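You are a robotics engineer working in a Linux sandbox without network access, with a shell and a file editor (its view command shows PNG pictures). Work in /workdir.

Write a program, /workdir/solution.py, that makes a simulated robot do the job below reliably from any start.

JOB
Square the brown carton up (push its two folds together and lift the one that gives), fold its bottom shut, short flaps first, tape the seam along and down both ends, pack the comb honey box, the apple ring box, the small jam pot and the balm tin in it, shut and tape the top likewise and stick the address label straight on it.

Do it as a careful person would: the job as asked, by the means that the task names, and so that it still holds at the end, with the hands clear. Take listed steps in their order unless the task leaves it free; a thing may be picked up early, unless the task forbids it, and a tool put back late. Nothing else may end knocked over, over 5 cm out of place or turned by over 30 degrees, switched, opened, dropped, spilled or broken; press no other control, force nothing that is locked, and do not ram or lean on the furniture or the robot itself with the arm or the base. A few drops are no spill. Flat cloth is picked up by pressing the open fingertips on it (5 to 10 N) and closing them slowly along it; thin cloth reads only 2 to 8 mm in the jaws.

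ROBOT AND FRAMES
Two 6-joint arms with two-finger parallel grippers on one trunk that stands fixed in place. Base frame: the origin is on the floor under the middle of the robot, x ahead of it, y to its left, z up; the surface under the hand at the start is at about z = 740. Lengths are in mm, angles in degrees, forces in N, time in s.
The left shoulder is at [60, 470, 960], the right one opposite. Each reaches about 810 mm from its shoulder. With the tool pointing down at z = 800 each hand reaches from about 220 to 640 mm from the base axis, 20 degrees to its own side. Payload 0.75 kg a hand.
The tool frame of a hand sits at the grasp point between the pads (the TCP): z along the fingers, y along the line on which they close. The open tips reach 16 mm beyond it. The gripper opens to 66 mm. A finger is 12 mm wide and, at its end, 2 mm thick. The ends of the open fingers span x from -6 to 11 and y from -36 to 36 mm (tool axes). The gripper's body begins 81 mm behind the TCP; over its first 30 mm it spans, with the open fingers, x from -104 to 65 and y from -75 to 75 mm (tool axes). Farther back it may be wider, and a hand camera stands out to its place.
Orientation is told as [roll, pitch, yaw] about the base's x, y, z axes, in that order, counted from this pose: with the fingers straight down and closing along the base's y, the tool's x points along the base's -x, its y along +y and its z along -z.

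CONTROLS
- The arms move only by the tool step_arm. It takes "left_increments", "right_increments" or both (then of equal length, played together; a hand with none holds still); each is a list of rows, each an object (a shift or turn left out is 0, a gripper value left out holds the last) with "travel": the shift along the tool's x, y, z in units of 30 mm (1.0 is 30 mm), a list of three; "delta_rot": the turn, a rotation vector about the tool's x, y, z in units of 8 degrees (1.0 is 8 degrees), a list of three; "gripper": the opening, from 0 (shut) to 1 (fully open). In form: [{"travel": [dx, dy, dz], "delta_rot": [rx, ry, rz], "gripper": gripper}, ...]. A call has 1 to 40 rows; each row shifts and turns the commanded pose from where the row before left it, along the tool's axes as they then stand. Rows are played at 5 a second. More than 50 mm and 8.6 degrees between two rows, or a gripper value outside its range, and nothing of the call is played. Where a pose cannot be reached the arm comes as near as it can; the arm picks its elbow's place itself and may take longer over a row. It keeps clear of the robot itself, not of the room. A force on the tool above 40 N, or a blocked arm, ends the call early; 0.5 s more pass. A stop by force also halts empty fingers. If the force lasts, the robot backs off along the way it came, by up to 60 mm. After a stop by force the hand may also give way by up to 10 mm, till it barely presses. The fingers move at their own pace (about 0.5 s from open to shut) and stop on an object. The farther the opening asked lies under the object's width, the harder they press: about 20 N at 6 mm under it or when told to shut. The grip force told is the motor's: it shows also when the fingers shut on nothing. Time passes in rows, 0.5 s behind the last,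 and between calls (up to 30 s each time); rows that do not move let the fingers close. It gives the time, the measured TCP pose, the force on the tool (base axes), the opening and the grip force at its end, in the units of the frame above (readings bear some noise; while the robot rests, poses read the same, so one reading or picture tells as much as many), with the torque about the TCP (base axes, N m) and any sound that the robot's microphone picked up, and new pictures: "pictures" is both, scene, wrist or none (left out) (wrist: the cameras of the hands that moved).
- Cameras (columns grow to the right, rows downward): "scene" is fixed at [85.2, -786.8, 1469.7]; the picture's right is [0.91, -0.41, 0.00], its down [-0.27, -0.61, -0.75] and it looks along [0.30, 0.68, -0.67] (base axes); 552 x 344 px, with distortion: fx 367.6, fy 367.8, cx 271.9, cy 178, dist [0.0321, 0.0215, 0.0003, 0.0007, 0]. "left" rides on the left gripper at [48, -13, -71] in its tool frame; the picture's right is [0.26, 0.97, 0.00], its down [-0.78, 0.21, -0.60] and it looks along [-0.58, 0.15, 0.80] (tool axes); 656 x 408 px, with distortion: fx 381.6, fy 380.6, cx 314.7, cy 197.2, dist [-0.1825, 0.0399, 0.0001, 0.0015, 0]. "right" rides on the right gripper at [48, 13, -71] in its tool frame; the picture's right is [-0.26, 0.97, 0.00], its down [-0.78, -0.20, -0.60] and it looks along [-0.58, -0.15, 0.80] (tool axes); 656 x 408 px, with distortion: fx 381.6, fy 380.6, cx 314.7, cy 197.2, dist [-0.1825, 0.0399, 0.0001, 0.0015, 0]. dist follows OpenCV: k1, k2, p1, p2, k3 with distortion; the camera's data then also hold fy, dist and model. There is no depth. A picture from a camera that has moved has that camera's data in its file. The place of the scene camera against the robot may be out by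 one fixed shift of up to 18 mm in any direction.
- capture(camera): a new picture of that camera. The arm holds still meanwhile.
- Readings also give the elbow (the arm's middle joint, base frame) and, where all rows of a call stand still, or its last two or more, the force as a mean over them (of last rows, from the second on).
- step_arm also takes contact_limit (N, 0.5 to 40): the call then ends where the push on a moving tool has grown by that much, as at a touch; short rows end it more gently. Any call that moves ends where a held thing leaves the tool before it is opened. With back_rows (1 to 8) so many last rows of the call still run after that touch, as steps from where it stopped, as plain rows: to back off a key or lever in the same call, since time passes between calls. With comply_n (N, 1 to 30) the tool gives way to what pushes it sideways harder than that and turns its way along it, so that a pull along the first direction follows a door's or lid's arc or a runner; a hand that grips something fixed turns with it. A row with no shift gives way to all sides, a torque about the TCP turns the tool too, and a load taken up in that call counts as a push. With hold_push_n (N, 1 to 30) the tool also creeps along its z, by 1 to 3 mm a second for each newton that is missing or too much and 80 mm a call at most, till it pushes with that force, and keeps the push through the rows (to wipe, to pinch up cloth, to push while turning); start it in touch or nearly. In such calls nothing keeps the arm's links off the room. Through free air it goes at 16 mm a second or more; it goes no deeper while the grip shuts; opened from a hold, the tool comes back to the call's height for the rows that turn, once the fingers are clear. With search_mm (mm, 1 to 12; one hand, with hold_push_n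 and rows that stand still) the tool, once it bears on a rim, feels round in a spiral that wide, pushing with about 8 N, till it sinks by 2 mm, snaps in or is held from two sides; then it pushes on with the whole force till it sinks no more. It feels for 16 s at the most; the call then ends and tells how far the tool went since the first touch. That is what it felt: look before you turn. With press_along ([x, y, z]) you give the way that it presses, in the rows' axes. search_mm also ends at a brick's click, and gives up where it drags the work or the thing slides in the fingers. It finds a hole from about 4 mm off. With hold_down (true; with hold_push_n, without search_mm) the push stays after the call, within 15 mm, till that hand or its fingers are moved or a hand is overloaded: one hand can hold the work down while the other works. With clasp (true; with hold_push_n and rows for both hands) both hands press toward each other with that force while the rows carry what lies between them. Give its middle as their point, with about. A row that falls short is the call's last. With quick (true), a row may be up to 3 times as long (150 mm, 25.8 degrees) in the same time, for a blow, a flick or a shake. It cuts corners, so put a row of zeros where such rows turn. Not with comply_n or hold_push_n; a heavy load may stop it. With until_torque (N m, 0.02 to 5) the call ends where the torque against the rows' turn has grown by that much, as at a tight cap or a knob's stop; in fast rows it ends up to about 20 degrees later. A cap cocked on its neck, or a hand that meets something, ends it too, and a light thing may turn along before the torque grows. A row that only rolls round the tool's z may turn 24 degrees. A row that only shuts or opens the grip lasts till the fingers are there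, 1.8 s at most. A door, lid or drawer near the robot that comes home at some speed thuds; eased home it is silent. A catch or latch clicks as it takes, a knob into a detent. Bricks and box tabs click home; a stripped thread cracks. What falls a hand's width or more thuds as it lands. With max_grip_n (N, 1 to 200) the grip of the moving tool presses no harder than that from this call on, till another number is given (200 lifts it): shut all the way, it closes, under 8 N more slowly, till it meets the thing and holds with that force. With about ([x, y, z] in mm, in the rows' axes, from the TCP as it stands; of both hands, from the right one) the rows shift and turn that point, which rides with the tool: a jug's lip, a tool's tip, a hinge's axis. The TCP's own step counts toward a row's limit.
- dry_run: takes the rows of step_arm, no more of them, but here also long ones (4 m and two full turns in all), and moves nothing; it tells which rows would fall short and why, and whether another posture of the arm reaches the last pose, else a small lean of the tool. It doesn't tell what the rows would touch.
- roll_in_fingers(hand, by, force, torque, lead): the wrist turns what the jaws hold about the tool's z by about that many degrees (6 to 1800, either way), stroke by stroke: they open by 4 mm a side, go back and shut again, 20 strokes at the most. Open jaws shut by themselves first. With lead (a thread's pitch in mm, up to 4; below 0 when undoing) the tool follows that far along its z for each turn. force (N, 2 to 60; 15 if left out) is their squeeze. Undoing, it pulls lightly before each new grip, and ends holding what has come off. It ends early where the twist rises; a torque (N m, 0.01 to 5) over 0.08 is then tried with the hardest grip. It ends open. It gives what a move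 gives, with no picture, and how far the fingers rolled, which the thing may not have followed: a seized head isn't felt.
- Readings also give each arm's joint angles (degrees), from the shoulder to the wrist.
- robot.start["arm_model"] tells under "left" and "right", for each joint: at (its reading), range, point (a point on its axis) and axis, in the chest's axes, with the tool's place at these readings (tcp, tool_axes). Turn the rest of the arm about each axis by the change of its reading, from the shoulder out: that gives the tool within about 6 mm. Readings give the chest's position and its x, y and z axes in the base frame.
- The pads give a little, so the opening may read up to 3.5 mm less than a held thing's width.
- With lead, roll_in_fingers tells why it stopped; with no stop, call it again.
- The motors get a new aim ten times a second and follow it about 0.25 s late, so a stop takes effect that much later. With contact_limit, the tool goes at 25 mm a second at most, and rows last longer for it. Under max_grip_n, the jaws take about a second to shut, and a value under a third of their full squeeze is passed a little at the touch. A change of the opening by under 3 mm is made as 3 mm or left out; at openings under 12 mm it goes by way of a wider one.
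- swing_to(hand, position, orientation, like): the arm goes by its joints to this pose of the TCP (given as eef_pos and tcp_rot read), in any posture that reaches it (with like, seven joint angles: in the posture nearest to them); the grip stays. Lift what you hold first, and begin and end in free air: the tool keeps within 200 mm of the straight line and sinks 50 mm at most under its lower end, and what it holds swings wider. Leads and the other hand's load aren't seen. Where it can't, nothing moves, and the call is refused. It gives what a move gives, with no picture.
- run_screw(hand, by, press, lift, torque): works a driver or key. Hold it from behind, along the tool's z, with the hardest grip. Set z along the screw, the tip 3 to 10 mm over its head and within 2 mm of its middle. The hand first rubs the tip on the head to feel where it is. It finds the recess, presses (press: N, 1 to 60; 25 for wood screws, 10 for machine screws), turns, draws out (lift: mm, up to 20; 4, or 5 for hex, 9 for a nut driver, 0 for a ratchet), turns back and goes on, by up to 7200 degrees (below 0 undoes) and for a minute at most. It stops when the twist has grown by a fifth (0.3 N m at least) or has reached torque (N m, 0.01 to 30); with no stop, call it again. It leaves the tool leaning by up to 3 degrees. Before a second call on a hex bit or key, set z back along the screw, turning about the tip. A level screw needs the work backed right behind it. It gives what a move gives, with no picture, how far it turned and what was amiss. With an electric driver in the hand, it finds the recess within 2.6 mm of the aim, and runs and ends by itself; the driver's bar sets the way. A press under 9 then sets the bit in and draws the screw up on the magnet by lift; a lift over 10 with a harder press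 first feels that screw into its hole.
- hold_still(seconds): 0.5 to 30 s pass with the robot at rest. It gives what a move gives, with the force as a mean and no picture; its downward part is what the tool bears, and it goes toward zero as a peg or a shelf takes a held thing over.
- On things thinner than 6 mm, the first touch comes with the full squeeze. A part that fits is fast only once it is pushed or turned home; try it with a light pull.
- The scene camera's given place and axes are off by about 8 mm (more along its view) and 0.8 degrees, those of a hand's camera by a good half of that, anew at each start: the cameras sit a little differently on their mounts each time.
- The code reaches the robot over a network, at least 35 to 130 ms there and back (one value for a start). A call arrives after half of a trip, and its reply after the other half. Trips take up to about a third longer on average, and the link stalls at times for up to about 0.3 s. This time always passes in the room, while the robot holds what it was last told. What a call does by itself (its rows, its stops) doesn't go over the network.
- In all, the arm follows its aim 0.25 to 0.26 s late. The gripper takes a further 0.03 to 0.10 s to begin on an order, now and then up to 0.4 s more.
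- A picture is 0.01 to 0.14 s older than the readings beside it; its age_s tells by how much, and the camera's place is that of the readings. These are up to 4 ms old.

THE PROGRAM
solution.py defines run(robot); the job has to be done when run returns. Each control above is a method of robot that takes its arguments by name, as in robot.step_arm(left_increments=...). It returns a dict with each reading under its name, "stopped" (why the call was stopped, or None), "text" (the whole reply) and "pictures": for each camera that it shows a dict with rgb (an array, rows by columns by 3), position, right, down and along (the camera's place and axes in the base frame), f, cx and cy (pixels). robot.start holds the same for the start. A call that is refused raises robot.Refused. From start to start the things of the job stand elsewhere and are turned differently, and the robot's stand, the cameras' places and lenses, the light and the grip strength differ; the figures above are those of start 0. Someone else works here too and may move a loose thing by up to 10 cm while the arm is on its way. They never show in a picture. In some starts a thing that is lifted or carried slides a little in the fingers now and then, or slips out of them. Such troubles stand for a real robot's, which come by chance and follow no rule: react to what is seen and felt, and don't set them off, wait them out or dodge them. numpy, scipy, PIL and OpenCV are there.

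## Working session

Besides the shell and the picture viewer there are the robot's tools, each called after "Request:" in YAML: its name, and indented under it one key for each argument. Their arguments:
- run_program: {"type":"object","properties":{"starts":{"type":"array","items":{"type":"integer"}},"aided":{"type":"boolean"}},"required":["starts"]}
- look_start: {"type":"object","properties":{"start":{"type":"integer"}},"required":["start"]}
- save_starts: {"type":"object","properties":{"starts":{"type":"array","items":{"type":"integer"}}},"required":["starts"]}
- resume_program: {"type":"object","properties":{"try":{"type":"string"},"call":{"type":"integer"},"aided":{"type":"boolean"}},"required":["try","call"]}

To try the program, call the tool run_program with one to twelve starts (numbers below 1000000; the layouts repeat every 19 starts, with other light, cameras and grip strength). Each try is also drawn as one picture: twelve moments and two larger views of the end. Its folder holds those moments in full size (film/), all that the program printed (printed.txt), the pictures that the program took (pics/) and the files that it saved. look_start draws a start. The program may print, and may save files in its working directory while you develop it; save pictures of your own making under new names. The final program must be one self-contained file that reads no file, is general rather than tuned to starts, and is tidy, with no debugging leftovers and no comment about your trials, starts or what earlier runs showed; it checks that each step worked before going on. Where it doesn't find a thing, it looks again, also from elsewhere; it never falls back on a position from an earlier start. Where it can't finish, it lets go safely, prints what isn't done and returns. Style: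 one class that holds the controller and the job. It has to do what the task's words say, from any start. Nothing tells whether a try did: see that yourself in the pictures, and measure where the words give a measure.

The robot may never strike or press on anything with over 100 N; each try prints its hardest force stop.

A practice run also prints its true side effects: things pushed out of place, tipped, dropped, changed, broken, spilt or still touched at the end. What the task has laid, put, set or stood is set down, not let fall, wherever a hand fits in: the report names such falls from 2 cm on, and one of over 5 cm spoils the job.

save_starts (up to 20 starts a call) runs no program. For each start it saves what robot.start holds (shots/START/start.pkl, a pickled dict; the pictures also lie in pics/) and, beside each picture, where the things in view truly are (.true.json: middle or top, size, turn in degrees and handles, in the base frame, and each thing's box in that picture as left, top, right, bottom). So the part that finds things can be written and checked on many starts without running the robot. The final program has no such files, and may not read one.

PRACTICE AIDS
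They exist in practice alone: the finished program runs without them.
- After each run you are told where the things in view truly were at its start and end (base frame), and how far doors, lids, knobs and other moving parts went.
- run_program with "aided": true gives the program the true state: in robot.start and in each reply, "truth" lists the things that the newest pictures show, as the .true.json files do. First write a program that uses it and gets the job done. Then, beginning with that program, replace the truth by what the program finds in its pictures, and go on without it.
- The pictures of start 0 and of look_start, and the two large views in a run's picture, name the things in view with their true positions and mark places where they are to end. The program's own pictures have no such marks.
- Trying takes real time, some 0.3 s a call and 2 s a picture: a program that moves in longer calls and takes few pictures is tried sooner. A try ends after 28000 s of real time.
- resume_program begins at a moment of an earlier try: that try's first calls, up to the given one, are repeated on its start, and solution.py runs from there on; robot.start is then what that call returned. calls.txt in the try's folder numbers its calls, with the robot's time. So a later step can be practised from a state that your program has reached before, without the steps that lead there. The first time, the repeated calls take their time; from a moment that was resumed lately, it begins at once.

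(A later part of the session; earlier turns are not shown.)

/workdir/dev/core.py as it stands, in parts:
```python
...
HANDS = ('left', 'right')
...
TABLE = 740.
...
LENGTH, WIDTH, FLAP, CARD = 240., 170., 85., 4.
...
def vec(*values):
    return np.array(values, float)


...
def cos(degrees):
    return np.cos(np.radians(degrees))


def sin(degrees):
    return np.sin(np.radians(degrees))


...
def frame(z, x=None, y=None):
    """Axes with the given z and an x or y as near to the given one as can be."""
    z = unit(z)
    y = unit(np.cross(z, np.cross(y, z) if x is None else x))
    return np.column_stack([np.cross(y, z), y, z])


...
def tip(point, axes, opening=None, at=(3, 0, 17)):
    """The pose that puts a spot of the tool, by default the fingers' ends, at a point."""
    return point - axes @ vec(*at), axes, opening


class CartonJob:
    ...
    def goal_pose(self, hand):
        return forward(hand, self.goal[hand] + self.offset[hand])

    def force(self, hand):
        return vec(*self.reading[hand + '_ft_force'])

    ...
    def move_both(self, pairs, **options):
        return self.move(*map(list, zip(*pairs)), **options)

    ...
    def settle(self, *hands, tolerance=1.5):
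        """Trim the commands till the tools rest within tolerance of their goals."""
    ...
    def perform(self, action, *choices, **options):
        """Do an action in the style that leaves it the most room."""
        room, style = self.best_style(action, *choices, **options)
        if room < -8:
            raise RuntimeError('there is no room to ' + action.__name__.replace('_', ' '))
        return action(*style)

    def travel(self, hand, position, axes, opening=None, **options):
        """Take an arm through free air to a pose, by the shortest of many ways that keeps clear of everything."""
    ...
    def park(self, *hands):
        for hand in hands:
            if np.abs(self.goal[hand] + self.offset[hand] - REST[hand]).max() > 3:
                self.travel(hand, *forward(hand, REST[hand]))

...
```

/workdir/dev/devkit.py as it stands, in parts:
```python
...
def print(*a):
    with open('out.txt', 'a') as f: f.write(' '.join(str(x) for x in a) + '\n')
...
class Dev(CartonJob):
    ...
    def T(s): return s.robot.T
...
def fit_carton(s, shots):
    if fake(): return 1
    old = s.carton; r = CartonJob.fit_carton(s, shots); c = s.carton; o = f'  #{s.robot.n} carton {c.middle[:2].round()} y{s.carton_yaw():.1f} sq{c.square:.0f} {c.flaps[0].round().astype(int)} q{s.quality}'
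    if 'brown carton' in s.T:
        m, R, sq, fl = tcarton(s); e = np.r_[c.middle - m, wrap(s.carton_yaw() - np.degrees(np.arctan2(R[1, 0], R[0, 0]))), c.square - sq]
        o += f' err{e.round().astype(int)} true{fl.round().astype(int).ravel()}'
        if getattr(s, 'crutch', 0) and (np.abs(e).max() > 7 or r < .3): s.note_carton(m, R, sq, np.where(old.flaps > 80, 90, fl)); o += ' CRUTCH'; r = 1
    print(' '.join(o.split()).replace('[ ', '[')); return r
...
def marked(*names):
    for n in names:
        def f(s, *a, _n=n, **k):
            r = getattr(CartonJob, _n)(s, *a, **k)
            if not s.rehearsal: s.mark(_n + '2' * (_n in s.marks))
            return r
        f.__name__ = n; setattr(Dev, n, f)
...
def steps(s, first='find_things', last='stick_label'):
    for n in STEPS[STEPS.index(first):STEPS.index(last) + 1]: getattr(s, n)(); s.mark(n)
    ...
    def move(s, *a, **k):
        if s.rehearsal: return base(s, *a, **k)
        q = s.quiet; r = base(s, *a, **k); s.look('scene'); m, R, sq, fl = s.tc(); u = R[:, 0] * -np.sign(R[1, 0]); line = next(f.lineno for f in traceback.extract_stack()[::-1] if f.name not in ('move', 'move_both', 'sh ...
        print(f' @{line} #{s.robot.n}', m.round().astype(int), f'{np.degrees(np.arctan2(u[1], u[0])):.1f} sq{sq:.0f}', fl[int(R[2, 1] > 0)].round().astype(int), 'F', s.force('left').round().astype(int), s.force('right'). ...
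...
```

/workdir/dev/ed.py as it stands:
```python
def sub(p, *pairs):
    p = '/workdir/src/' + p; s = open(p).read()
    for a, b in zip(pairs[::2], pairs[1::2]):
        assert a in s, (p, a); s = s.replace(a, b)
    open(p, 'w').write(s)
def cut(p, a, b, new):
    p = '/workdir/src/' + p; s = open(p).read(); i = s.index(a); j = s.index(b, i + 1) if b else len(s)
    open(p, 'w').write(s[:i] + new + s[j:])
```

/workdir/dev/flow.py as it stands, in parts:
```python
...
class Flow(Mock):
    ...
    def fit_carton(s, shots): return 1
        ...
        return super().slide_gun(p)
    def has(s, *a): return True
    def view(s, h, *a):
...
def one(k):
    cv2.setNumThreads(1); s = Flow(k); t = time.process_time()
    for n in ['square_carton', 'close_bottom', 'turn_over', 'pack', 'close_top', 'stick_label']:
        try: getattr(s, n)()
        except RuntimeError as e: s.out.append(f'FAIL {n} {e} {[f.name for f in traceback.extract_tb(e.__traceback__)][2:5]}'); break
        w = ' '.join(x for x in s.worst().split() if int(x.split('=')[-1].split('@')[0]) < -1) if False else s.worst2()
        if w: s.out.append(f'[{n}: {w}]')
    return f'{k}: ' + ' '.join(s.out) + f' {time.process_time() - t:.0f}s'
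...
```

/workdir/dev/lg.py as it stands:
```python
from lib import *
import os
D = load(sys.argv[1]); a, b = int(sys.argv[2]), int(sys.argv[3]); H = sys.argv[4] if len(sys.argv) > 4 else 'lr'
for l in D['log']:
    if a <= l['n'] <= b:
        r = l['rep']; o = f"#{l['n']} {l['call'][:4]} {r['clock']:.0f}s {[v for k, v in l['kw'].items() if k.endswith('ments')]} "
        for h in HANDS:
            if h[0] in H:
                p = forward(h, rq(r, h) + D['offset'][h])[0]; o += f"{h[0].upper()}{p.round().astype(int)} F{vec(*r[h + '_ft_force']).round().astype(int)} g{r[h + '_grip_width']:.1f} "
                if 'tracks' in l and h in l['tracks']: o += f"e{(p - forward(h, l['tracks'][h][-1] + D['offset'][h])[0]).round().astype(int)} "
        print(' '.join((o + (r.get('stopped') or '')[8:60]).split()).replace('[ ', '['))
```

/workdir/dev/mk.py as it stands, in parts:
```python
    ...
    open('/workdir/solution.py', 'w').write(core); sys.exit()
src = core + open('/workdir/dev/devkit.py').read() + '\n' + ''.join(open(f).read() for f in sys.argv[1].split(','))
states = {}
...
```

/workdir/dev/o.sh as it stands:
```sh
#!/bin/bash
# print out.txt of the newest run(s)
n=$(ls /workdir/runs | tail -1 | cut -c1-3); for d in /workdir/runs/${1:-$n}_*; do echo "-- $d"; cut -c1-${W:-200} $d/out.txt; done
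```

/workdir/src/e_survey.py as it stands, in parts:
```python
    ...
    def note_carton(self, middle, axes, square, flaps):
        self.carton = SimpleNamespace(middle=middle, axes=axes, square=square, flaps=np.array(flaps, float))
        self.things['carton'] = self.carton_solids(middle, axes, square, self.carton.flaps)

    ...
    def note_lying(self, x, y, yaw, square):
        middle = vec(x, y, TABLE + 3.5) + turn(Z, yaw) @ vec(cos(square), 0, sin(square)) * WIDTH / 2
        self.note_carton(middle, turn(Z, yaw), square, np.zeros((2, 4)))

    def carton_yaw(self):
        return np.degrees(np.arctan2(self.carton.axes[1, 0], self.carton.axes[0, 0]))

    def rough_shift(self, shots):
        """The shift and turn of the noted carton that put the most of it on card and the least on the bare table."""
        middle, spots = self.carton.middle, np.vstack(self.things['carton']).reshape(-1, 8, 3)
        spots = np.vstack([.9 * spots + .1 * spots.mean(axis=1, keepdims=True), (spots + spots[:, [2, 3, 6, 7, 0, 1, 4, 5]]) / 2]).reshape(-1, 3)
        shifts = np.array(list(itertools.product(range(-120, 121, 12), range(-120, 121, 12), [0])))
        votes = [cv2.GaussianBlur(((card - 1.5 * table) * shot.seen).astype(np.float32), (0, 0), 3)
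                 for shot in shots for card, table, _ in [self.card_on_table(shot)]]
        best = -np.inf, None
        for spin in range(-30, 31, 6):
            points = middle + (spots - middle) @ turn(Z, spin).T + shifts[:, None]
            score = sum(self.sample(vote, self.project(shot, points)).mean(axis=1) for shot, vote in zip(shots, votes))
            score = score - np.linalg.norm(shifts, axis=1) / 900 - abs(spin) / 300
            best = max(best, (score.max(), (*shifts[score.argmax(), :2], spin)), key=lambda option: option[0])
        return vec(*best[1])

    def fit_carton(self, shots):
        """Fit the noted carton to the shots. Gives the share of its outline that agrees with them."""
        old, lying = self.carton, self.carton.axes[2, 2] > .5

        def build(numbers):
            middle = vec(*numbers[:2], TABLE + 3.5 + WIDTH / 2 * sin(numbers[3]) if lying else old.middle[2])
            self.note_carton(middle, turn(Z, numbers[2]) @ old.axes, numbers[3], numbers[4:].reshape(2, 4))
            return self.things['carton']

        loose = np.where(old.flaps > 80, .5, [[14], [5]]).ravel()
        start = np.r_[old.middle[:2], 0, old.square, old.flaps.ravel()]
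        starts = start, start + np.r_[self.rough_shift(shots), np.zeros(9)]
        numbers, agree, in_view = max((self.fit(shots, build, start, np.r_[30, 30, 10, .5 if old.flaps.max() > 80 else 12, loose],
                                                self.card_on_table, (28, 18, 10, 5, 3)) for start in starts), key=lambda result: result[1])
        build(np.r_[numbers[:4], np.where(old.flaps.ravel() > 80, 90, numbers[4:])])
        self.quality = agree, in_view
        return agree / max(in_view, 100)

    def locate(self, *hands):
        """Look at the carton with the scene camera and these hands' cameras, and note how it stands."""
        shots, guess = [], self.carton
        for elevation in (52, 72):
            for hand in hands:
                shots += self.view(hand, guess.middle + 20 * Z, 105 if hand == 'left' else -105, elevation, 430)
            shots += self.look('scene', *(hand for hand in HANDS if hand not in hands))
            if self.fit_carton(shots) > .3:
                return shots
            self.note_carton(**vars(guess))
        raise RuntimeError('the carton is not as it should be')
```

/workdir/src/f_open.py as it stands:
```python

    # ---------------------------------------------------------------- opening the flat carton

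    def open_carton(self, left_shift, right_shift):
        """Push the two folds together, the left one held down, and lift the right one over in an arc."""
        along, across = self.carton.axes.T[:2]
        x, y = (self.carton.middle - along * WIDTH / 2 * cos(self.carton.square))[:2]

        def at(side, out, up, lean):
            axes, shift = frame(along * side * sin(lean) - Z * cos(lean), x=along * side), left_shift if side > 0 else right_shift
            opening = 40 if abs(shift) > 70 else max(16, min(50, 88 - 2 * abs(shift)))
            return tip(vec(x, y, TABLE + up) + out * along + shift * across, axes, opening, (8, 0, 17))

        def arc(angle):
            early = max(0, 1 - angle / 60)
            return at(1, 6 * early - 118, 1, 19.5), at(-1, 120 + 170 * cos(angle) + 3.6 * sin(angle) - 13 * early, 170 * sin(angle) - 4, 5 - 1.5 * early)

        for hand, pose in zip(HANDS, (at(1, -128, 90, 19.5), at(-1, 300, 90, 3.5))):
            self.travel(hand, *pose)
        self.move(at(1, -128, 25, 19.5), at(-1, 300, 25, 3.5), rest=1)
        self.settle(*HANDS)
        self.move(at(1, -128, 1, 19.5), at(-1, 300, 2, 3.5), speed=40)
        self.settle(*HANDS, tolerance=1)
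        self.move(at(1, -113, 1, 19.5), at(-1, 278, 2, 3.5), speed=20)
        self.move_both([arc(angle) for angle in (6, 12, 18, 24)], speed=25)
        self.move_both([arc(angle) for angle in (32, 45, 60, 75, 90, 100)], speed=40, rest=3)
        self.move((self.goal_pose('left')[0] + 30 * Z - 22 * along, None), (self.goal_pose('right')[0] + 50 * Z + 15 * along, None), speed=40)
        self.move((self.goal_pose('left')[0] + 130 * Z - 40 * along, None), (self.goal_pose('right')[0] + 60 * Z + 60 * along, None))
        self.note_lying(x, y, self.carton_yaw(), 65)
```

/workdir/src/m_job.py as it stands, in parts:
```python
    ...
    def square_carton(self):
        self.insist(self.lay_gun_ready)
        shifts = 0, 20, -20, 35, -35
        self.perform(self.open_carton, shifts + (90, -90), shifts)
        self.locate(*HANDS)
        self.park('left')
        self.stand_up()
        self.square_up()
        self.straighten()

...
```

```bash
cd /workdir/dev; ls ../runs/037_start18 | grep -v jpg; python3 lg.py 037_start18 17 24; python3 lg.py 037_start14 17 24; grep -l "def open_carton\|def arc" *.py ../runs/*/*.py 2>/dev/null | head; grep -h -A14 "def arc" ../runs/037_start18/*.py 2>/dev/null | cut -c1-190
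```

```text
calls.txt
film
film.png
log.pkl
out.txt
pics
printed.txt
solution.py
#17 step 57s [3, 3] L[353 -60 755] F[2 -2 -3] g50.1 e[-1 -4 1] R[353 -505 759] F[-1 0 1] g50.1 e[1 1 0]
#18 step 58s [3, 3] L[353 -59 755] F[8 -14 -4] g50.1 e[-2 -3 1] R[353 -505 758] F[2 0 3] g50.1 e[1 1 0]
#19 step 59s [3, 3] L[355 -56 755] F[5 -10 -5] g50.1 e[1 0 1] R[353 -508 758] F[8 -2 -4] g50.1 e[1 -1 0]
#20 step 62s [8, 8] L[361 -63 755] F[0 1 4] g49.7 R[353 -495 759] F[-1 0 0] g50.1 in row 8 (left hand): the force on the tool passed i
#21 swin 62s [] L[361 -63 756] F[1 -1 0] g50.1 R[353 -495 759] F[-1 0 -1] g50.1
#22 swin 63s [] L[361 -63 756] F[2 -1 0] g50.1 e[7 11 2] R[353 -495 759] F[-4 -1 -1] g50.1 e[1 -13 0]
#23 step 68s [18, 18] L[362 -64 755] F[7 -1 -3] g50.1 e[8 7 1] R[354 -481 823] F[-1 -8 -6] g50.1 e[2 -6 2]
#24 step 75s [35, 35] L[360 -62 755] F[5 -2 -5] g50.1 e[6 4 1] R[355 -306 920] F[-8 -9 0] g50.1 e[2 -5 0]
#17 step 57s [3, 3] L[252 -96 778] F[0 -4 -5] g50.1 e[1 1 -1] R[461 -496 782] F[8 -1 -4] g50.1 e[1 -1 0]
#18 step 58s [5, 5] L[252 -96 775] F[-2 4 2] g50.1 R[459 -496 774] F[0 1 3] g50.1
#19 swin 59s [] L[251 -96 774] F[-3 7 -1] g50.1 R[459 -496 773] F[-2 0 3] g50.1
#20 swin 60s [] L[252 -96 774] F[0 -3 0] g50.1 e[0 1 20] R[459 -496 773] F[-1 0 0] g50.1 e[-1 0 15]
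#21 step 61s [3] L[252 -96 774] F[1 -2 -1] g50.1 e[0 1 0] R[459 -496 773] F[-2 0 -1] g50.1
#22 step 62s [9, 9] L[252 -98 772] F[-5 14 3] g50.1 R[457 -490 770] F[3 -2 3] g50.1
#23 swin 62s [] L[253 -99 772] F[1 -2 -1] g50.1 R[457 -489 770] F[2 0 2] g50.1
#24 swin 63s [] L[253 -99 772] F[2 -5 0] g50.1 e[-7 14 18] R[457 -489 770] F[-3 1 0] g50.1 e[8 -15 12]
core.py
e11.py
e12.py
e13.py
x.py
../runs/018_start24/solution.py
../runs/019_start24/solution.py
../runs/020_start24/solution.py
../runs/036_start10/solution.py
../runs/036_start11/solution.py
        def arc(angle):
            early = max(0, 1 - angle / 60)
            return at(1, 8 * early - 118, 1, 19.5), at(-1, 120 + 170 * cos(angle) + 3.6 * sin(angle) - 14 * early, 170 * sin(angle) - 4, 5 - 1.5 * early)

        for hand, pose in zip(HANDS, (at(1, -128, 90, 19.5), at(-1, 300, 90, 3.5))):
            self.travel(hand, *pose)
        self.move(at(1, -128, 25, 19.5), at(-1, 300, 25, 3.5), rest=1)
        self.settle(*HANDS)
        self.move(at(1, -128, 1, 19.5), at(-1, 300, 2, 3.5), speed=40)
        self.settle(*HANDS, tolerance=1)
        self.move(at(1, -110, 1, 19.5), at(-1, 276, 2, 3.5), speed=20, pictures='both')
        self.move_both([arc(angle) for angle in (6, 12, 18, 24)], speed=25, pictures='both')
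        self.move_both([arc(angle) for angle in (32, 45, 60, 75, 90, 100)], speed=40, rest=3, pictures='both')
        self.move((self.goal_pose('left')[0] + 30 * Z - 22 * along, None), (self.goal_pose('right')[0] + 50 * Z + 15 * along, None), speed=40)
        self.move((self.goal_pose('left')[0] + 130 * Z - 60 * along, None), (self.goal_pose('right')[0] + 60 * Z + 60 * along, None))
```

```bash
cd /workdir/dev; for n in 014 016 017 018 019 020; do W=175 ./o.sh $n | grep -v "mark\|^flat" | head -14; done; cat ../runs/037_start18/out.txt | cut -c1-170 | head -12
```

```text
-- /workdir/runs/014_start43
#20 64s L[358 -57 903] e[-1 -1 -1] F[-2 1 -6] g50 C[361, -151, 742] y-90 t0 W2 G[334, -399, 1009] y-156 t56 h[389, -358, 1075]
#21 66s R[428 -376 988] e[0 0 -1] F[2 2 3] g22 C[361, -151, 742] y-90 t0 W2 G[419, -406, 955] y-92 t89 h[420, -359, 1037]
no view
['red tape gun']
#23 70s R[428 -374 943] e[0 1 7] F[-6 -1 12] g22 C[361, -151, 746] y-90 t2 W2 G[420, -404, 911] y-90 t90 h[419, -356, 993]
no view
['red tape gun']
#25 72s R[429 -316 943] e[2 -1 7] F[-3 -7 9] g22 C[361, -151, 746] y-90 t2 W2 G[420, -348, 912] y-92 t89 h[422, -296, 992]
no view
['red tape gun']
#27 76s R[428 -213 946] e[2 2 10] F[-2 -7 12] g22 C[361, -151, 742] y-90 t0 W2 G[420, -245, 915] y-92 t89 h[421, -193, 995]
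no view
['red tape gun']
-- /workdir/runs/016_start24
#36 88s R[361 -264 972] e[1 0 2] F[1 1 -4] g50 C[390, -207, 742] y-84 t0 W65.4
   carton [ 396. -243.  821.] yaw -83.0 v [0.99, 0.12, -0.0] sq 65.4 flaps(f r b l) [[1, 0, 0, 0], [0, 0, 0, 0]]
left [(np.float64(16.4), (0, 25, -1)), (np.float64(14.9), (0, 45, 1)), (np.float64(14.2), (0, 45, -1)), (np.float64(14.1), (-15, 25, -1)), (np.float64(14.0), (-15, 35, 1))]
right [(np.float64(2.9), (15, 25, -1)), (np.float64(-1.3), (0, 25, -1)), (np.float64(-1.9), (15, 35, -1)), (np.float64(-4.7), (-15, 25, -1)), (np.float64(-7.2), (15, 45, 1))]
#37 96s L[374 -59 946] e[1 0 0] F[5 -7 -3] g60 R[418 -428 947] e[1 -1 1] F[1 0 2] g60 C[391, -207, 742] y-83 t0 W63.6
#38 98s L[376 -78 826] e[1 0 0] F[-5 8 4] g60 R[417 -408 826] e[2 -1 0] F[-2 0 4] g60 C[389, -200, 742] y-82 t0 W61.3
#39 100s L[378 -95 825] e[0 0 -2] F[-6 9 4] g60 R[414 -391 825] e[2 0 -1] F[8 -3 -7] g60 C[389, -200, 742] y-82 t0 W61.3
#40 101s L[383 -109 825] e[3 1 -2] F[-5 10 6] g60 R[413 -378 824] e[2 -2 -2] F[8 -4 -8] g60 C[390, -205, 753] y-83 t5 W56.4
#41 104s L[382 -110 926] e[2 0 -1] F[0 -1 -4] g60 R[410 -377 924] e[0 -1 -2] F[-1 0 -6] g60 C[393, -189, 748] y-83 t3 W70.3
   carton [ 398. -214.  831.] yaw -82.3 v [0.99, 0.13, -0.0] sq 70.3 flaps(f r b l) [[1, 0, 0, 0], [1, 0, 0, 0]]
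#42 109s L[296 -75 925] e[2 -1 4] F[4 -4 0] g60 R[395 -322 923] e[0 0 1] F[-11 0 4] g60 C[369, -115, 742] y-88 t0 W47.6
   carton [ 372. -172.  806.] yaw -87.5 v [1.0, 0.04, 0.0] sq 47.6 flaps(f r b l) [[1, 0, 0, 0], [1, 0, 0, 0]]
#43 112s L[295 -76 878] e[0 -1 1] F[-4 6 5] g60 R[395 -323 878] e[0 -1 0] F[-10 -1 4] g60 C[369, -115, 742] y-88 t0 W28.1
-- /workdir/runs/017_start24
#36 88s R[361 -264 972] e[1 0 2] F[1 1 -4] g50
   carton [ 396. -243.  821.] yaw -83.0 v [0.99, 0.12, -0.0] sq 65.4 flaps(f r b l) [[1, 0, 0, 0], [0, 0, 0, 0]]
#37 90s L[348 124 905] e[0 -2 1] F[6 -7 -2] g50
1 [21, 21, 24, 46, 54, 36] [ 93.3 -11.3 153.1 -72.9  64.7  46.9] [ 40.3  21.2  72.3  -0.   86.5 -71.7]
-1 [21, 21, 24, 6, 54, 36] [  93.3  -11.3  153.1  -72.9   64.7 -133.1] [ 40.3  21.2  72.3  -0.   86.5 108.3]
#38 96s R[212 -266 1006] e[0 0 0] F[1 9 0] g66
#39 98s R[220 -262 932] e[-1 2 2] F[-2 2 4] g66
#40 100s R[273 -256 901] e[0 1 1] F[-4 -6 3] g66
   carton [ 396. -243.  821.] yaw -83.0 v [0.99, 0.12, -0.0] sq 65.4 flaps(f r b l) [[1, 0, 0, 0], [0, 0, 0, 0]]
#41 102s R[282 -257 936] e[0 0 -1] F[-2 0 -7] g20
#42 104s R[283 -257 938] e[1 0 1] F[-1 -1 0] g5
   carton [ 406. -242.  828.] yaw -83.8 v [0.99, 0.11, -0.11] sq 63.2 flaps(f r b l) [[1, 0, -11, 0], [0, 0, 0, 0]]
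#43 106s R[290 -257 998] e[0 -1 1] F[1 1 -6] g3
-- /workdir/runs/018_start24
#51 122s R[414 -172 1080] e[0 -2 0] F[-12 -9 -8] g50
   carton [ 347. -208.  876.] yaw -68.6 v [0.0, 0.0, -1.0] sq 70.2 flaps(f r b l) [[1, -2, 8, 0], [11, 1, 0, -1]]
#56 137s R[402 -383 997] e[0 2 1] F[-8 1 -2] g2
   carton [ 365. -261.  877.] yaw -69.0 v [-0.0, -0.0, -1.0] sq 109.3 flaps(f r b l) [[1, 0, 1, 0], [11, 1, 0, -1]]
#59 144s R[383 -354 1041] e[0 1 1] F[0 0 -6] g66
   carton [ 348. -223.  877.] yaw -68.7 v [-0.01, -0.0, -1.0] sq 80.0 flaps(f r b l) [[1, 0, 2, 0], [0, 1, 1, -1]]
#63 153s R[445 -410 996] e[-1 2 0] F[-10 2 -6] g3
   carton [ 402. -284.  877.] yaw -67.0 v [-0.01, -0.0, -1.0] sq 135.0 flaps(f r b l) [[1, 0, 2, 0], [0, 1, 0, -1]]
#66 161s R[383 -354 1041] e[0 1 0] F[0 -1 -5] g66
   carton [ 351. -231.  877.] yaw -68.2 v [-0.01, -0.0, -1.0] sq 85.1 flaps(f r b l) [[1, 0, 2, 0], [0, 1, 0, -1]]
#70 170s R[469 -409 995] e[-3 8 -1] F[-14 5 -3] g5
   carton [ 415. -285.  877.] yaw -61.9 v [0.0, -0.0, -1.0] sq 135.0 flaps(f r b l) [[1, -2, 2, 0], [0, 1, -1, -1]]
#73 178s R[383 -355 1041] e[-1 1 1] F[1 -1 -5] g66
-- /workdir/runs/019_start24
#36 88s R[361 -264 972] e[1 0 2] F[1 1 -4] g50
   carton [ 396. -243.  821.] yaw -83.0 v [0.99, 0.12, -0.0] sq 65.4 flaps(f r b l) [[1, 0, 0, 0], [0, 0, 0, 0]]
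#42 109s R[420 -157 1059] e[-1 0 -1] F[-13 -9 -8] g2
   carton [ 349. -196.  918.] yaw -68.2 v [0.05, 0.01, -1.0] sq 71.2 flaps(f r b l) [[1, 0, -2, 0], [0, 1, 0, 0]]
#43 112s R[421 -157 1013] e[1 0 13] F[9 8 12] g2
   carton [ 349. -196.  876.] yaw -68.0 v [0.0, 0.0, -1.0] sq 71.2 flaps(f r b l) [[1, 0, 1, 0], [0, 1, 1, 0]]
#46 122s L[239 -141 1003] e[3 0 -1] F[-1 10 0] g2
   carton [ 349. -197.  876.] yaw -68.0 v [-0.0, -0.0, -1.0] sq 71.5 flaps(f r b l) [[-1, 0, 1, 0], [1, 1, 0, 0]]
#49 128s L[268 -158 1003] e[-1 0 0] F[-1 4 0] g2 R[378 -48 1014] e[0 -1 1] F[-1 -1 -1] g2 STOP stopped in row 17 (left hand): the arm was blocked (arm near the other arm); the
   carton [ 342. -150.  877.] yaw -67.5 v [0.0, 0.0, -1.0] sq 121.3 flaps(f r b l) [[0, 0, 1, 0], [-1, 1, 0, 0]]
#50 130s L[241 -169 1003] e[3 1 -1] F[-2 12 0] g2 R[407 -127 1014] e[-3 5 14] F[9 12 11] g2
   carton [ 343. -195.  876.] yaw -67.3 v [0.0, 0.0, -1.0] sq 91.1 flaps(f r b l) [[0, 0, 1, 0], [3, 1, -1, 0]]
#51 132s L[225 -176 1002] e[4 1 0] F[0 17 0] g2 R[424 -123 1011] e[-3 2 13] F[-14 -9 6] g2
-- /workdir/runs/020_start24
#53 135s L[223 -135 1038] e[-1 0 1] F[2 -15 2] g50 R[411 -132 1051] e[0 0 1] F[3 2 -2] g50
   carton [ 344. -191.  876.] yaw -66.2 v [0.0, -0.0, -1.0] sq 83.3 flaps(f r b l) [[-1, 0, -1, 0], [1, 1, 0, 0]]
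#54 140s L[292 -87 1073] e[0 -1 1] F[5 -10 -2] g60 R[391 -297 1073] e[1 0 0] F[12 0 -2] g60
#55 141s L[293 -87 1030] e[1 0 -1] F[1 -2 3] g60 R[391 -297 1030] e[1 0 0] F[2 1 3] g60
#56 143s L[294 -86 1027] e[2 0 9] F[1 -2 8] g60 R[392 -297 1029] e[2 0 11] F[4 1 20] g60 C[291 -210 876] y-84 t0 W82 b[l-1 r0 f-2 b0]
#57 144s L[294 -100 1026] e[-3 -3 9] F[-6 8 6] g60 R[390 -286 1029] e[4 -1 12] F[14 -2 8] g59 C[290 -210 876] y-85 t0 W82 b[l7 r8 f-2 b0]
#58 146s L[298 -110 1025] e[-4 -2 10] F[-7 10 6] g60 R[385 -276 1027] e[4 -1 12] F[13 -2 10] g59 C[289 -211 876] y-87 t0 W85 b[l14 r15 f-2 b0]
#59 147s L[304 -121 1021] e[-3 -2 11] F[-6 11 7] g60 R[381 -264 1023] e[5 0 13] F[14 0 9] g59 C[290 -211 876] y-90 t0 W88 b[l22 r24 f-2 b0]
#60 149s L[310 -129 1017] e[-4 -3 21] F[-6 5 12] g60 R[377 -255 1003] e[5 0 8] F[6 -2 11] g59 C[295 -211 876] y-90 t0 W89 b[l28 r42 f-2 b1]
#61 151s L[314 -130 1007] e[-5 -6 27] F[-2 -4 11] g60 R[375 -255 985] e[3 1 5] F[4 0 10] g59 C[297 -210 876] y-91 t0 W90 b[l39 r55 f-2 b2]
#62 152s L[323 -124 976] e[4 0 16] F[1 4 1] g60 R[374 -258 961] e[1 -2 0] F[2 -3 -2] g60 C[291 -216 876] y-89 t0 W91 b[l52 r73 f-2 b2]
#63 154s L[316 -124 948] e[-1 -2 7] F[-6 11 5] g60 R[376 -261 944] e[3 -2 3] F[0 -4 -1] g60 C[283 -203 876] y-90 t0 W92 b[l82 r88 f-1 b-0]
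#64 158s L[310 -127 1017] e[0 -1 -1] F[6 -9 -4] g60 R[375 -256 1017] e[2 1 0] F[-1 1 -5] g60 C[286 -204 876] y-91 t0 W90 b[l41 r44 f-1 b-0]
#3 4s L[367 177 1098] e[1 0 1] F[0 -1 -5] g66 R[353 -295 1099] e[1 0 0] F[-11 -4 -6] g66 C[358 -280 747] y-90 t0 W2 b[l0 f0 b0]
#4 6s L[298 187 1014] e[-1 -2 1] F[6 -5 1] g66 R[363 -532 1047] e[2 1 1] F[9 1 2] g66 C[358 -280 747] y-90 t0 W2 b[l0 r-0 f0 b0]
#5 12s L[467 84 965] e[1 0 -2] F[-10 4 2] g66 R[322 -529 969] e[1 -1 0] F[2 -3 3] g66 C[358 -280 747] y-90 t0 W2 b[l0 r-0 f0 b0]
#6 15s L[288 118 1053] e[-1 0 0] F[7 -4 -2] g66 R[451 -271 930] e[1 -1 -1] F[-11 -3 0] g66 C[358 -280 747] y-90 t0 W2 b[l0 r-0 f0 b0]
#7 21s L[265 -67 979] e[0 -2 1] F[-2 9 0] g66 R[277 -279 1002] e[1 1 1] F[7 5 1] g66 C[358 -280 747] y-90 t0 W2 b[l0 r-0 f0 b0]
#8 26s L[298 11 978] e[1 -1 -1] F[-4 9 -2] g66 R[418 -401 944] e[0 -1 0] F[-11 1 -1] g66 C[358 -280 747] y-90 t0 W2 b[l0 r-0 f0 b0]
#9 31s L[423 55 987] e[1 0 1] F[5 -6 -2] g66 R[399 -281 947] e[0 0 1] F[9 4 1] g66 C[358 -280 747] y-90 t0 W2 b[l0 r-0 f0 b0]
#10 35s L[479 99 921] e[0 -1 -1] F[-10 4 0] g66 R[271 -522 925] e[2 0 1] F[6 -4 -2] g66 C[358 -280 747] y-90 t0 W2 b[l0 r-0 f0 b0]
flat [ 353.6 -197.4  -90.3] (1511, 1902)
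== mark seen at call 10
#22 63s L[360 -64 756] e[0 0 1] F[2 -1 0] g50 R[352 -495 758] e[0 0 0] F[-4 -1 -1] g50 C[354 -281 746] y-91 t0 W2 b[l0 r-0 f0 b0] STOP stopped in row 8 (left hand): the f
#23 68s L[362 -64 756] e[8 7 1] F[7 -1 -3] g50 R[354 -481 823] e[2 -6 1] F[-1 -8 -6] g50 C[355 -274 778] y-91 t0 W24 b[l0 r-0 f0 b0]
```

```bash
cd /workdir/dev; for n in 012 013 015; do echo $n; cat ../runs/${n}_*/out.txt | grep "^#" | sed 's/ G\[.*//; s/ b\[.*//' | cut -c1-135 | head -13 | tail -11; done; grep -n "def exp" -A22 e9.py | cut -c1-200 | head -30
```

```text
012
#49 93s R[406 -338 960] e[-1 0 1] F[-10 -3 -3] g60 C[390, -207, 742] y-84 t0 W65.4
#50 95s R[408 -339 918] e[2 -2 3] F[1 0 7] g60 C[390, -207, 742] y-84 t0 W65.1
#51 100s R[388 -167 876] e[1 -1 0] F[-8 -8 1] g60 C[390, -207, 742] y-84 t0 W41.4
#52 106s R[406 -315 935] e[2 0 0] F[11 5 1] g60 C[390, -207, 742] y-84 t0 W41.3
#53 107s R[405 -316 995] e[1 -2 -1] F[-1 -1 -6] g60 C[390, -207, 742] y-84 t0 W41.3
#55 114s R[406 -315 998] e[2 -1 2] F[2 1 -3] g60 C[390, -207, 742] y-84 t0 W41.3
#56 115s R[406 -315 998] e[2 -1 2] F[2 0 -3] g60 C[390, -207, 742] y-84 t0 W41.3
#57 117s R[415 -394 917] e[2 0 0] F[2 1 4] g60 C[390, -207, 742] y-84 t0 W41.3
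#58 119s R[415 -395 873] e[2 -1 0] F[1 0 5] g60 C[390, -207, 742] y-84 t0 W41.3
#59 126s R[387 -156 827] e[1 0 -1] F[0 -1 3] g60 C[390, -207, 742] y-84 t0 W21.6
#60 133s R[408 -338 935] e[2 0 -1] F[11 5 1] g60 C[390, -207, 742] y-84 t0 W26.1
013
015
#36 88s R[361 -264 972] e[1 0 2] F[1 1 -4] g50 C[390, -207, 742] y-84 t0 W65.4
#37 90s L[349 56 955] e[1 0 1] F[-1 1 -5] g50 R[360 -414 1020] e[-1 0 0] F[0 1 -7] g50 C[390, -207, 742] y-84 t0 W65.4
#39 102s L[372 -58 993] e[1 -1 0] F[1 0 1] g60 R[417 -430 994] e[1 0 1] F[0 0 2] g60 C[390, -207, 742] y-84 t0 W65.4
34:def exp(s):
35-    standup(s); shear(s)cat: '../runs/013_*/out.txt': No such file or directory
```

```bash
cd /workdir/dev; cat ../runs/012_*/out.txt | grep "^#" | sed 's/ G\[.*//; s/ b\[.*//' | cut -c1-150 | head -12; for r in 010_start24 011_start24 011_start43 011_start62 011_start81 011_start100 011_start5; do echo $r; cat ../runs/$r/out.txt | grep "^#" | sed 's/ G\[.*//; s/ b\[.*//;s/ C\[[^]]*\]//' | awk 'NR>10' | cut -c1-125 | grep -v "W2 *$" | head -4; done; grep -n "def exp" -A24 ../runs/011_start24/solution.py | cut -c1-200
```

```text
#47 91s L[319 125 985] e[0 -1 0] F[6 -8 0] g50 C[390, -207, 742] y-84 t0 W65.4
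#48 92s R[362 -264 973] e[1 0 3] F[3 2 -3] g50 C[390, -207, 742] y-84 t0 W65.4
#49 93s R[406 -338 960] e[-1 0 1] F[-10 -3 -3] g60 C[390, -207, 742] y-84 t0 W65.4
#50 95s R[408 -339 918] e[2 -2 3] F[1 0 7] g60 C[390, -207, 742] y-84 t0 W65.1
#51 100s R[388 -167 876] e[1 -1 0] F[-8 -8 1] g60 C[390, -207, 742] y-84 t0 W41.4
#52 106s R[406 -315 935] e[2 0 0] F[11 5 1] g60 C[390, -207, 742] y-84 t0 W41.3
#53 107s R[405 -316 995] e[1 -2 -1] F[-1 -1 -6] g60 C[390, -207, 742] y-84 t0 W41.3
#55 114s R[406 -315 998] e[2 -1 2] F[2 1 -3] g60 C[390, -207, 742] y-84 t0 W41.3
#56 115s R[406 -315 998] e[2 -1 2] F[2 0 -3] g60 C[390, -207, 742] y-84 t0 W41.3
#57 117s R[415 -394 917] e[2 0 0] F[2 1 4] g60 C[390, -207, 742] y-84 t0 W41.3
#58 119s R[415 -395 873] e[2 -1 0] F[1 0 5] g60 C[390, -207, 742] y-84 t0 W41.3
#59 126s R[387 -156 827] e[1 0 -1] F[0 -1 3] g60 C[390, -207, 742] y-84 t0 W21.6
010_start24
#18 50s L[366 -14 755] e[0 0 0] F[2 -1 5] g50 R[364 -449 756] e[0 0 0] F[0 -1 4] g50 y-90 t0 W2 STOP stopped in row 3 (left h
#23 57s L[370 -2 755] e[0 0 0] F[3 -2 3] g50 R[374 -413 896] e[0 0 0] F[3 0 4] g50 y-90 t19 W2 STOP stopped in row 4 (right h
#24 59s L[376 2 755] e[0 0 0] F[6 -6 2] g50 R[378 -404 909] e[0 0 0] F[4 0 2] g50 y-90 t21 W2.1 STOP stopped in row 6 (right 
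011_start24
#22 61s L[364 -13 755] e[0 1 0] F[-3 6 1] g50 R[363 -446 759] e[0 0 0] F[-5 -1 1] g50 y-90 t0 W2 STOP stopped in row 8 (left 
#23 62s L[364 -13 755] e[6 9 1] F[-2 17 17] g50 R[363 -445 769] e[1 -13 -2] F[3 -20 -5] g50 y-90 t0 W5.1
#24 64s L[365 -13 756] e[7 8 1] F[1 12 15] g50 R[362 -443 787] e[1 -12 -1] F[-2 -17 -5] g50 y-90 t0 W11.4
#25 66s L[365 -13 755] e[6 8 1] F[5 7 12] g50 R[363 -439 804] e[1 -11 -1] F[-2 -13 -5] g50 y-90 t0 W17.4
011_start43
011_start62
#22 59s L[361 -13 756] e[1 0 1] F[-1 2 -1] g50 R[362 -445 757] e[1 0 0] F[-4 -1 -1] g50 y-90 t0 W2 STOP stopped in row 8 (lef
#24 62s L[363 -13 756] e[5 3 5] F[-10 25 18] g51 R[365 -443 787] e[3 -13 -1] F[-1 -19 -6] g50 y-90 t4 W2.1
#25 64s L[363 -13 756] e[5 2 5] F[-5 18 14] g51 R[365 -441 805] e[4 -14 0] F[-1 -19 -5] g50 y-90 t7 W2.1
#26 66s L[363 -13 756] e[5 2 5] F[2 10 10] g50 R[365 -438 822] e[4 -16 0] F[-3 -20 -4] g50 y-90 t9 W2.1
011_start81
#16 51s R[368 -463 778] e[0 0 0] F[-4 1 2] g50 y-90 t0 W2 STOP stopped in row 2 (right hand): the force on the tool passed it
#19 54s L[359 -4 755] e[0 0 0] F[-3 3 0] g50 R[373 -464 777] e[0 0 0] F[-3 1 3] g50 y-90 t0 W2 STOP stopped in row 4 (right h
#22 58s L[362 -16 754] e[0 0 0] F[-2 3 0] g50 R[379 -459 775] e[0 0 0] F[-3 1 0] g50 y-90 t0 W2 STOP stopped in row 9 (right 
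011_start100
011_start5
#29 70s L[368 -2 756] e[0 0 1] F[-2 4 0] g50 R[370 -407 903] e[0 0 0] F[-4 0 -1] g50 y-90 t0 W2 STOP stopped in row 8 (right 
693:def exp(s):
694-    s.begin(); k = startno()
695-    if k == 5: square1(s, 12.5, 10)
696-    if k == 24: square1(s, 19.5, 3.5)
697-    if k == 62: square1(s, 42, 3.5)
698-    if k == 81: square1(s, 42, 40, 10, True)
699-    if k == 100: square2(s)
700-    if k == 43: gun(s, 20, 8)
```

```bash
cd /workdir/dev; python3 - <<'E'
from ed import *
open('/workdir/src/f_open.py', 'w').write('''
    # ---------------------------------------------------------------- opening the flat carton

    def open_carton(self, height, left_shift, right_shift):
        """Push the two folds together, the left one held down, and lift the right one over in an arc.

        The folds only give when the fingertips' edges bear on the creases themselves, so the table's height is felt first.
        """
        along, across = self.carton.axes.T[:2]
        (x, y, _), first = self.carton.middle - along * WIDTH / 2 * cos(self.carton.square), self.carton.square

        def at(side, out, up, lean=19.5):
            axes, shift = frame(along * side * sin(lean) - Z * cos(lean), x=along * side), left_shift if side > 0 else right_shift
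            opening = 36 if abs(shift) > 70 else max(16, min(40, 88 - 2 * abs(shift)))
            return tip(vec(x, y, TABLE + up) + out * along + shift * across, axes, opening, (8, 0, 17))

        def arc(angle, gap=0):
            early = max(0, 1 - angle / 60)
            return (at(1, 6 * early - 118 - gap, 0),
                    at(-1, 120 + WIDTH * cos(angle) - 13 * early + gap, WIDTH * sin(angle) + felt + (1 + height) * early - 4 * (1 - early), 5 + 14.5 * early))

        def edge(hand):
            position, axes = self.pose(hand)
            return position + axes @ vec(8, 0, 17)

        for hand, pose in zip(HANDS, (at(1, -130, 90), at(-1, 302, 90))):
            self.travel(hand, *pose)
        self.move(at(1, -130, 25), at(-1, 302, 25), rest=1)
        self.settle(*HANDS)
        self.move(at(1, -128, 0), at(-1, 302, -1), speed=30, rest=2)
        felt = 3.3 if self.rehearsal else np.clip(edge('right')[2] - TABLE, 0, 7)
        self.move(right=arc(first, 22)[1], speed=30, rest=1)
        self.settle('right', tolerance=.7)
        self.move(*arc(first), speed=20, rest=1)
        span = np.linalg.norm(edge('right') - edge('left'))
        self.move_both([arc(first + angle) for angle in (4, 10, 16, 23, 30)], speed=25, rest=1)
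        self.probe(felt, span, np.linalg.norm(edge('right') - edge('left')))
        if self.rehearsal or span - np.linalg.norm(edge('right') - edge('left')) > 6:
            self.move_both([arc(angle) for angle in (45, 60, 75, 90, 100) if angle > first + 35], speed=40, rest=3)
            self.note_lying(x, y, self.carton_yaw(), 65)
        else:
            self.move_both([arc(first + 15), arc(first), arc(first, 12)], speed=40)
        self.move((self.goal_pose('left')[0] + 30 * Z - 22 * along, None), (self.goal_pose('right')[0] + 50 * Z + 15 * along, None), speed=40)
        self.move((self.goal_pose('left')[0] + 130 * Z - 40 * along, None), (self.goal_pose('right')[0] + 60 * Z + 30 * along, None))

    def probe(self, *a):
        pass

    def open_up(self):
        shifts = 0, 20, -20, 35, -35
        for height in (0, 1.5, -1.5, .7, 3, -3):
            self.perform(self.open_carton, [height], shifts + (90, -90), shifts)
            self.locate(*HANDS)
            if self.carton.square > 48:
                return
        raise RuntimeError('the carton does not open')
''')
sub('m_job.py', """        shifts = 0, 20, -20, 35, -35
        self.perform(self.open_carton, shifts + (90, -90), shifts)
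        self.locate(*HANDS)
""", "        self.open_up()\n")
cut('e_survey.py', "            if self.fit_carton(shots) > .3:", "        raise RuntimeError('the carton is not", '''            for square in [guess.square] + [3, 30, 65] * int(guess.flaps.max() < 40 and guess.axes[2, 2] > .5):
                self.note_carton(guess.middle, guess.axes, square, guess.flaps)
                if self.fit_carton(shots) > .55:
                    return shots
            self.note_carton(**vars(guess))
''')
sub('e_survey.py', "        middle, spots = self.carton.middle, np.vstack", "        middle, spots = self.carton.middle, np.vstack",
"        starts = start, start + np.r_[self.rough_shift(shots), np.zeros(9)]\n", "        build(start)\n        starts = start, start + np.r_[self.rough_shift(shots), np.zeros(9)]\n")
s = open('devkit.py').read()
s = s.replace("(np.abs(e).max() > 7 or r < .3)", "(np.abs(e).max() > 7 or r < .55)")
open('devkit.py', 'w').write(s)
E
cat > e32.py <<'E'
def probe(s, *a):
    if not s.rehearsal: print('  felt, span, span', np.array(a), 'F', s.force('left').round(), s.force('right').round())
Dev.probe = probe
def exp(s):
    s.show = ''; s.quiet = True; s.crutch = True; marked('lay_gun_ready', 'open_up', 'crease_short_flaps', 'shut_flaps', 'take_gun', 'start_tape', 'lay_down', 'take_label'); steps(s); s.park(*HANDS)
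E
python3 mk.py e32.py; sed -i "s/    def has(s, \*a)/    def pose(s, h): return s.goal_pose(h)\n    def has(s, *a)/; s/^    for n in \['square_carton', 'close_bottom', 'turn_over', 'pack', 'close_top', 'stick_label'\]:/    for n in ['square_carton', 'close_bottom', 'turn_over', 'pack', 'close_top', 'stick_label'][:int(os.environ.get('N', 6))]:/" flow.py; N=1 python3 flow.py | tr '\n' ';'
```

```text
0:  3s;1: slide[ 480 -610   15] 3s;2: slide[ 380 -610   15] 5s;3:  2s;4: slide[ 430 -610   15] 3s;5:  3s;6:  2s;7: slide[ 480 -610   15] 4s;8: slide[ 480 -610   15] open_carton=-3 open_carton=-3 open_carton=-3 3s;9:  3s;10: slide[ 380 -610   15] open_carton=1 open_carton=1 open_carton=1 3s;11: slide[ 380 -610   15] 3s;12: slide[ 380 -610   15] 3s;13: slide[ 380 -610   15] 3s;14: slide[ 380 -635   15] 4s;15:  4s;16: open_carton=-8 open_carton=-8 open_carton=-8 [square_carton: lstand=-8@open_carton llim=-1@open_carton] 3s;17: open_carton=-1 open_carton=-1 open_carton=-1 [square_carton: rtape gun=-1@open_carton] 3s;18:  3s;
```

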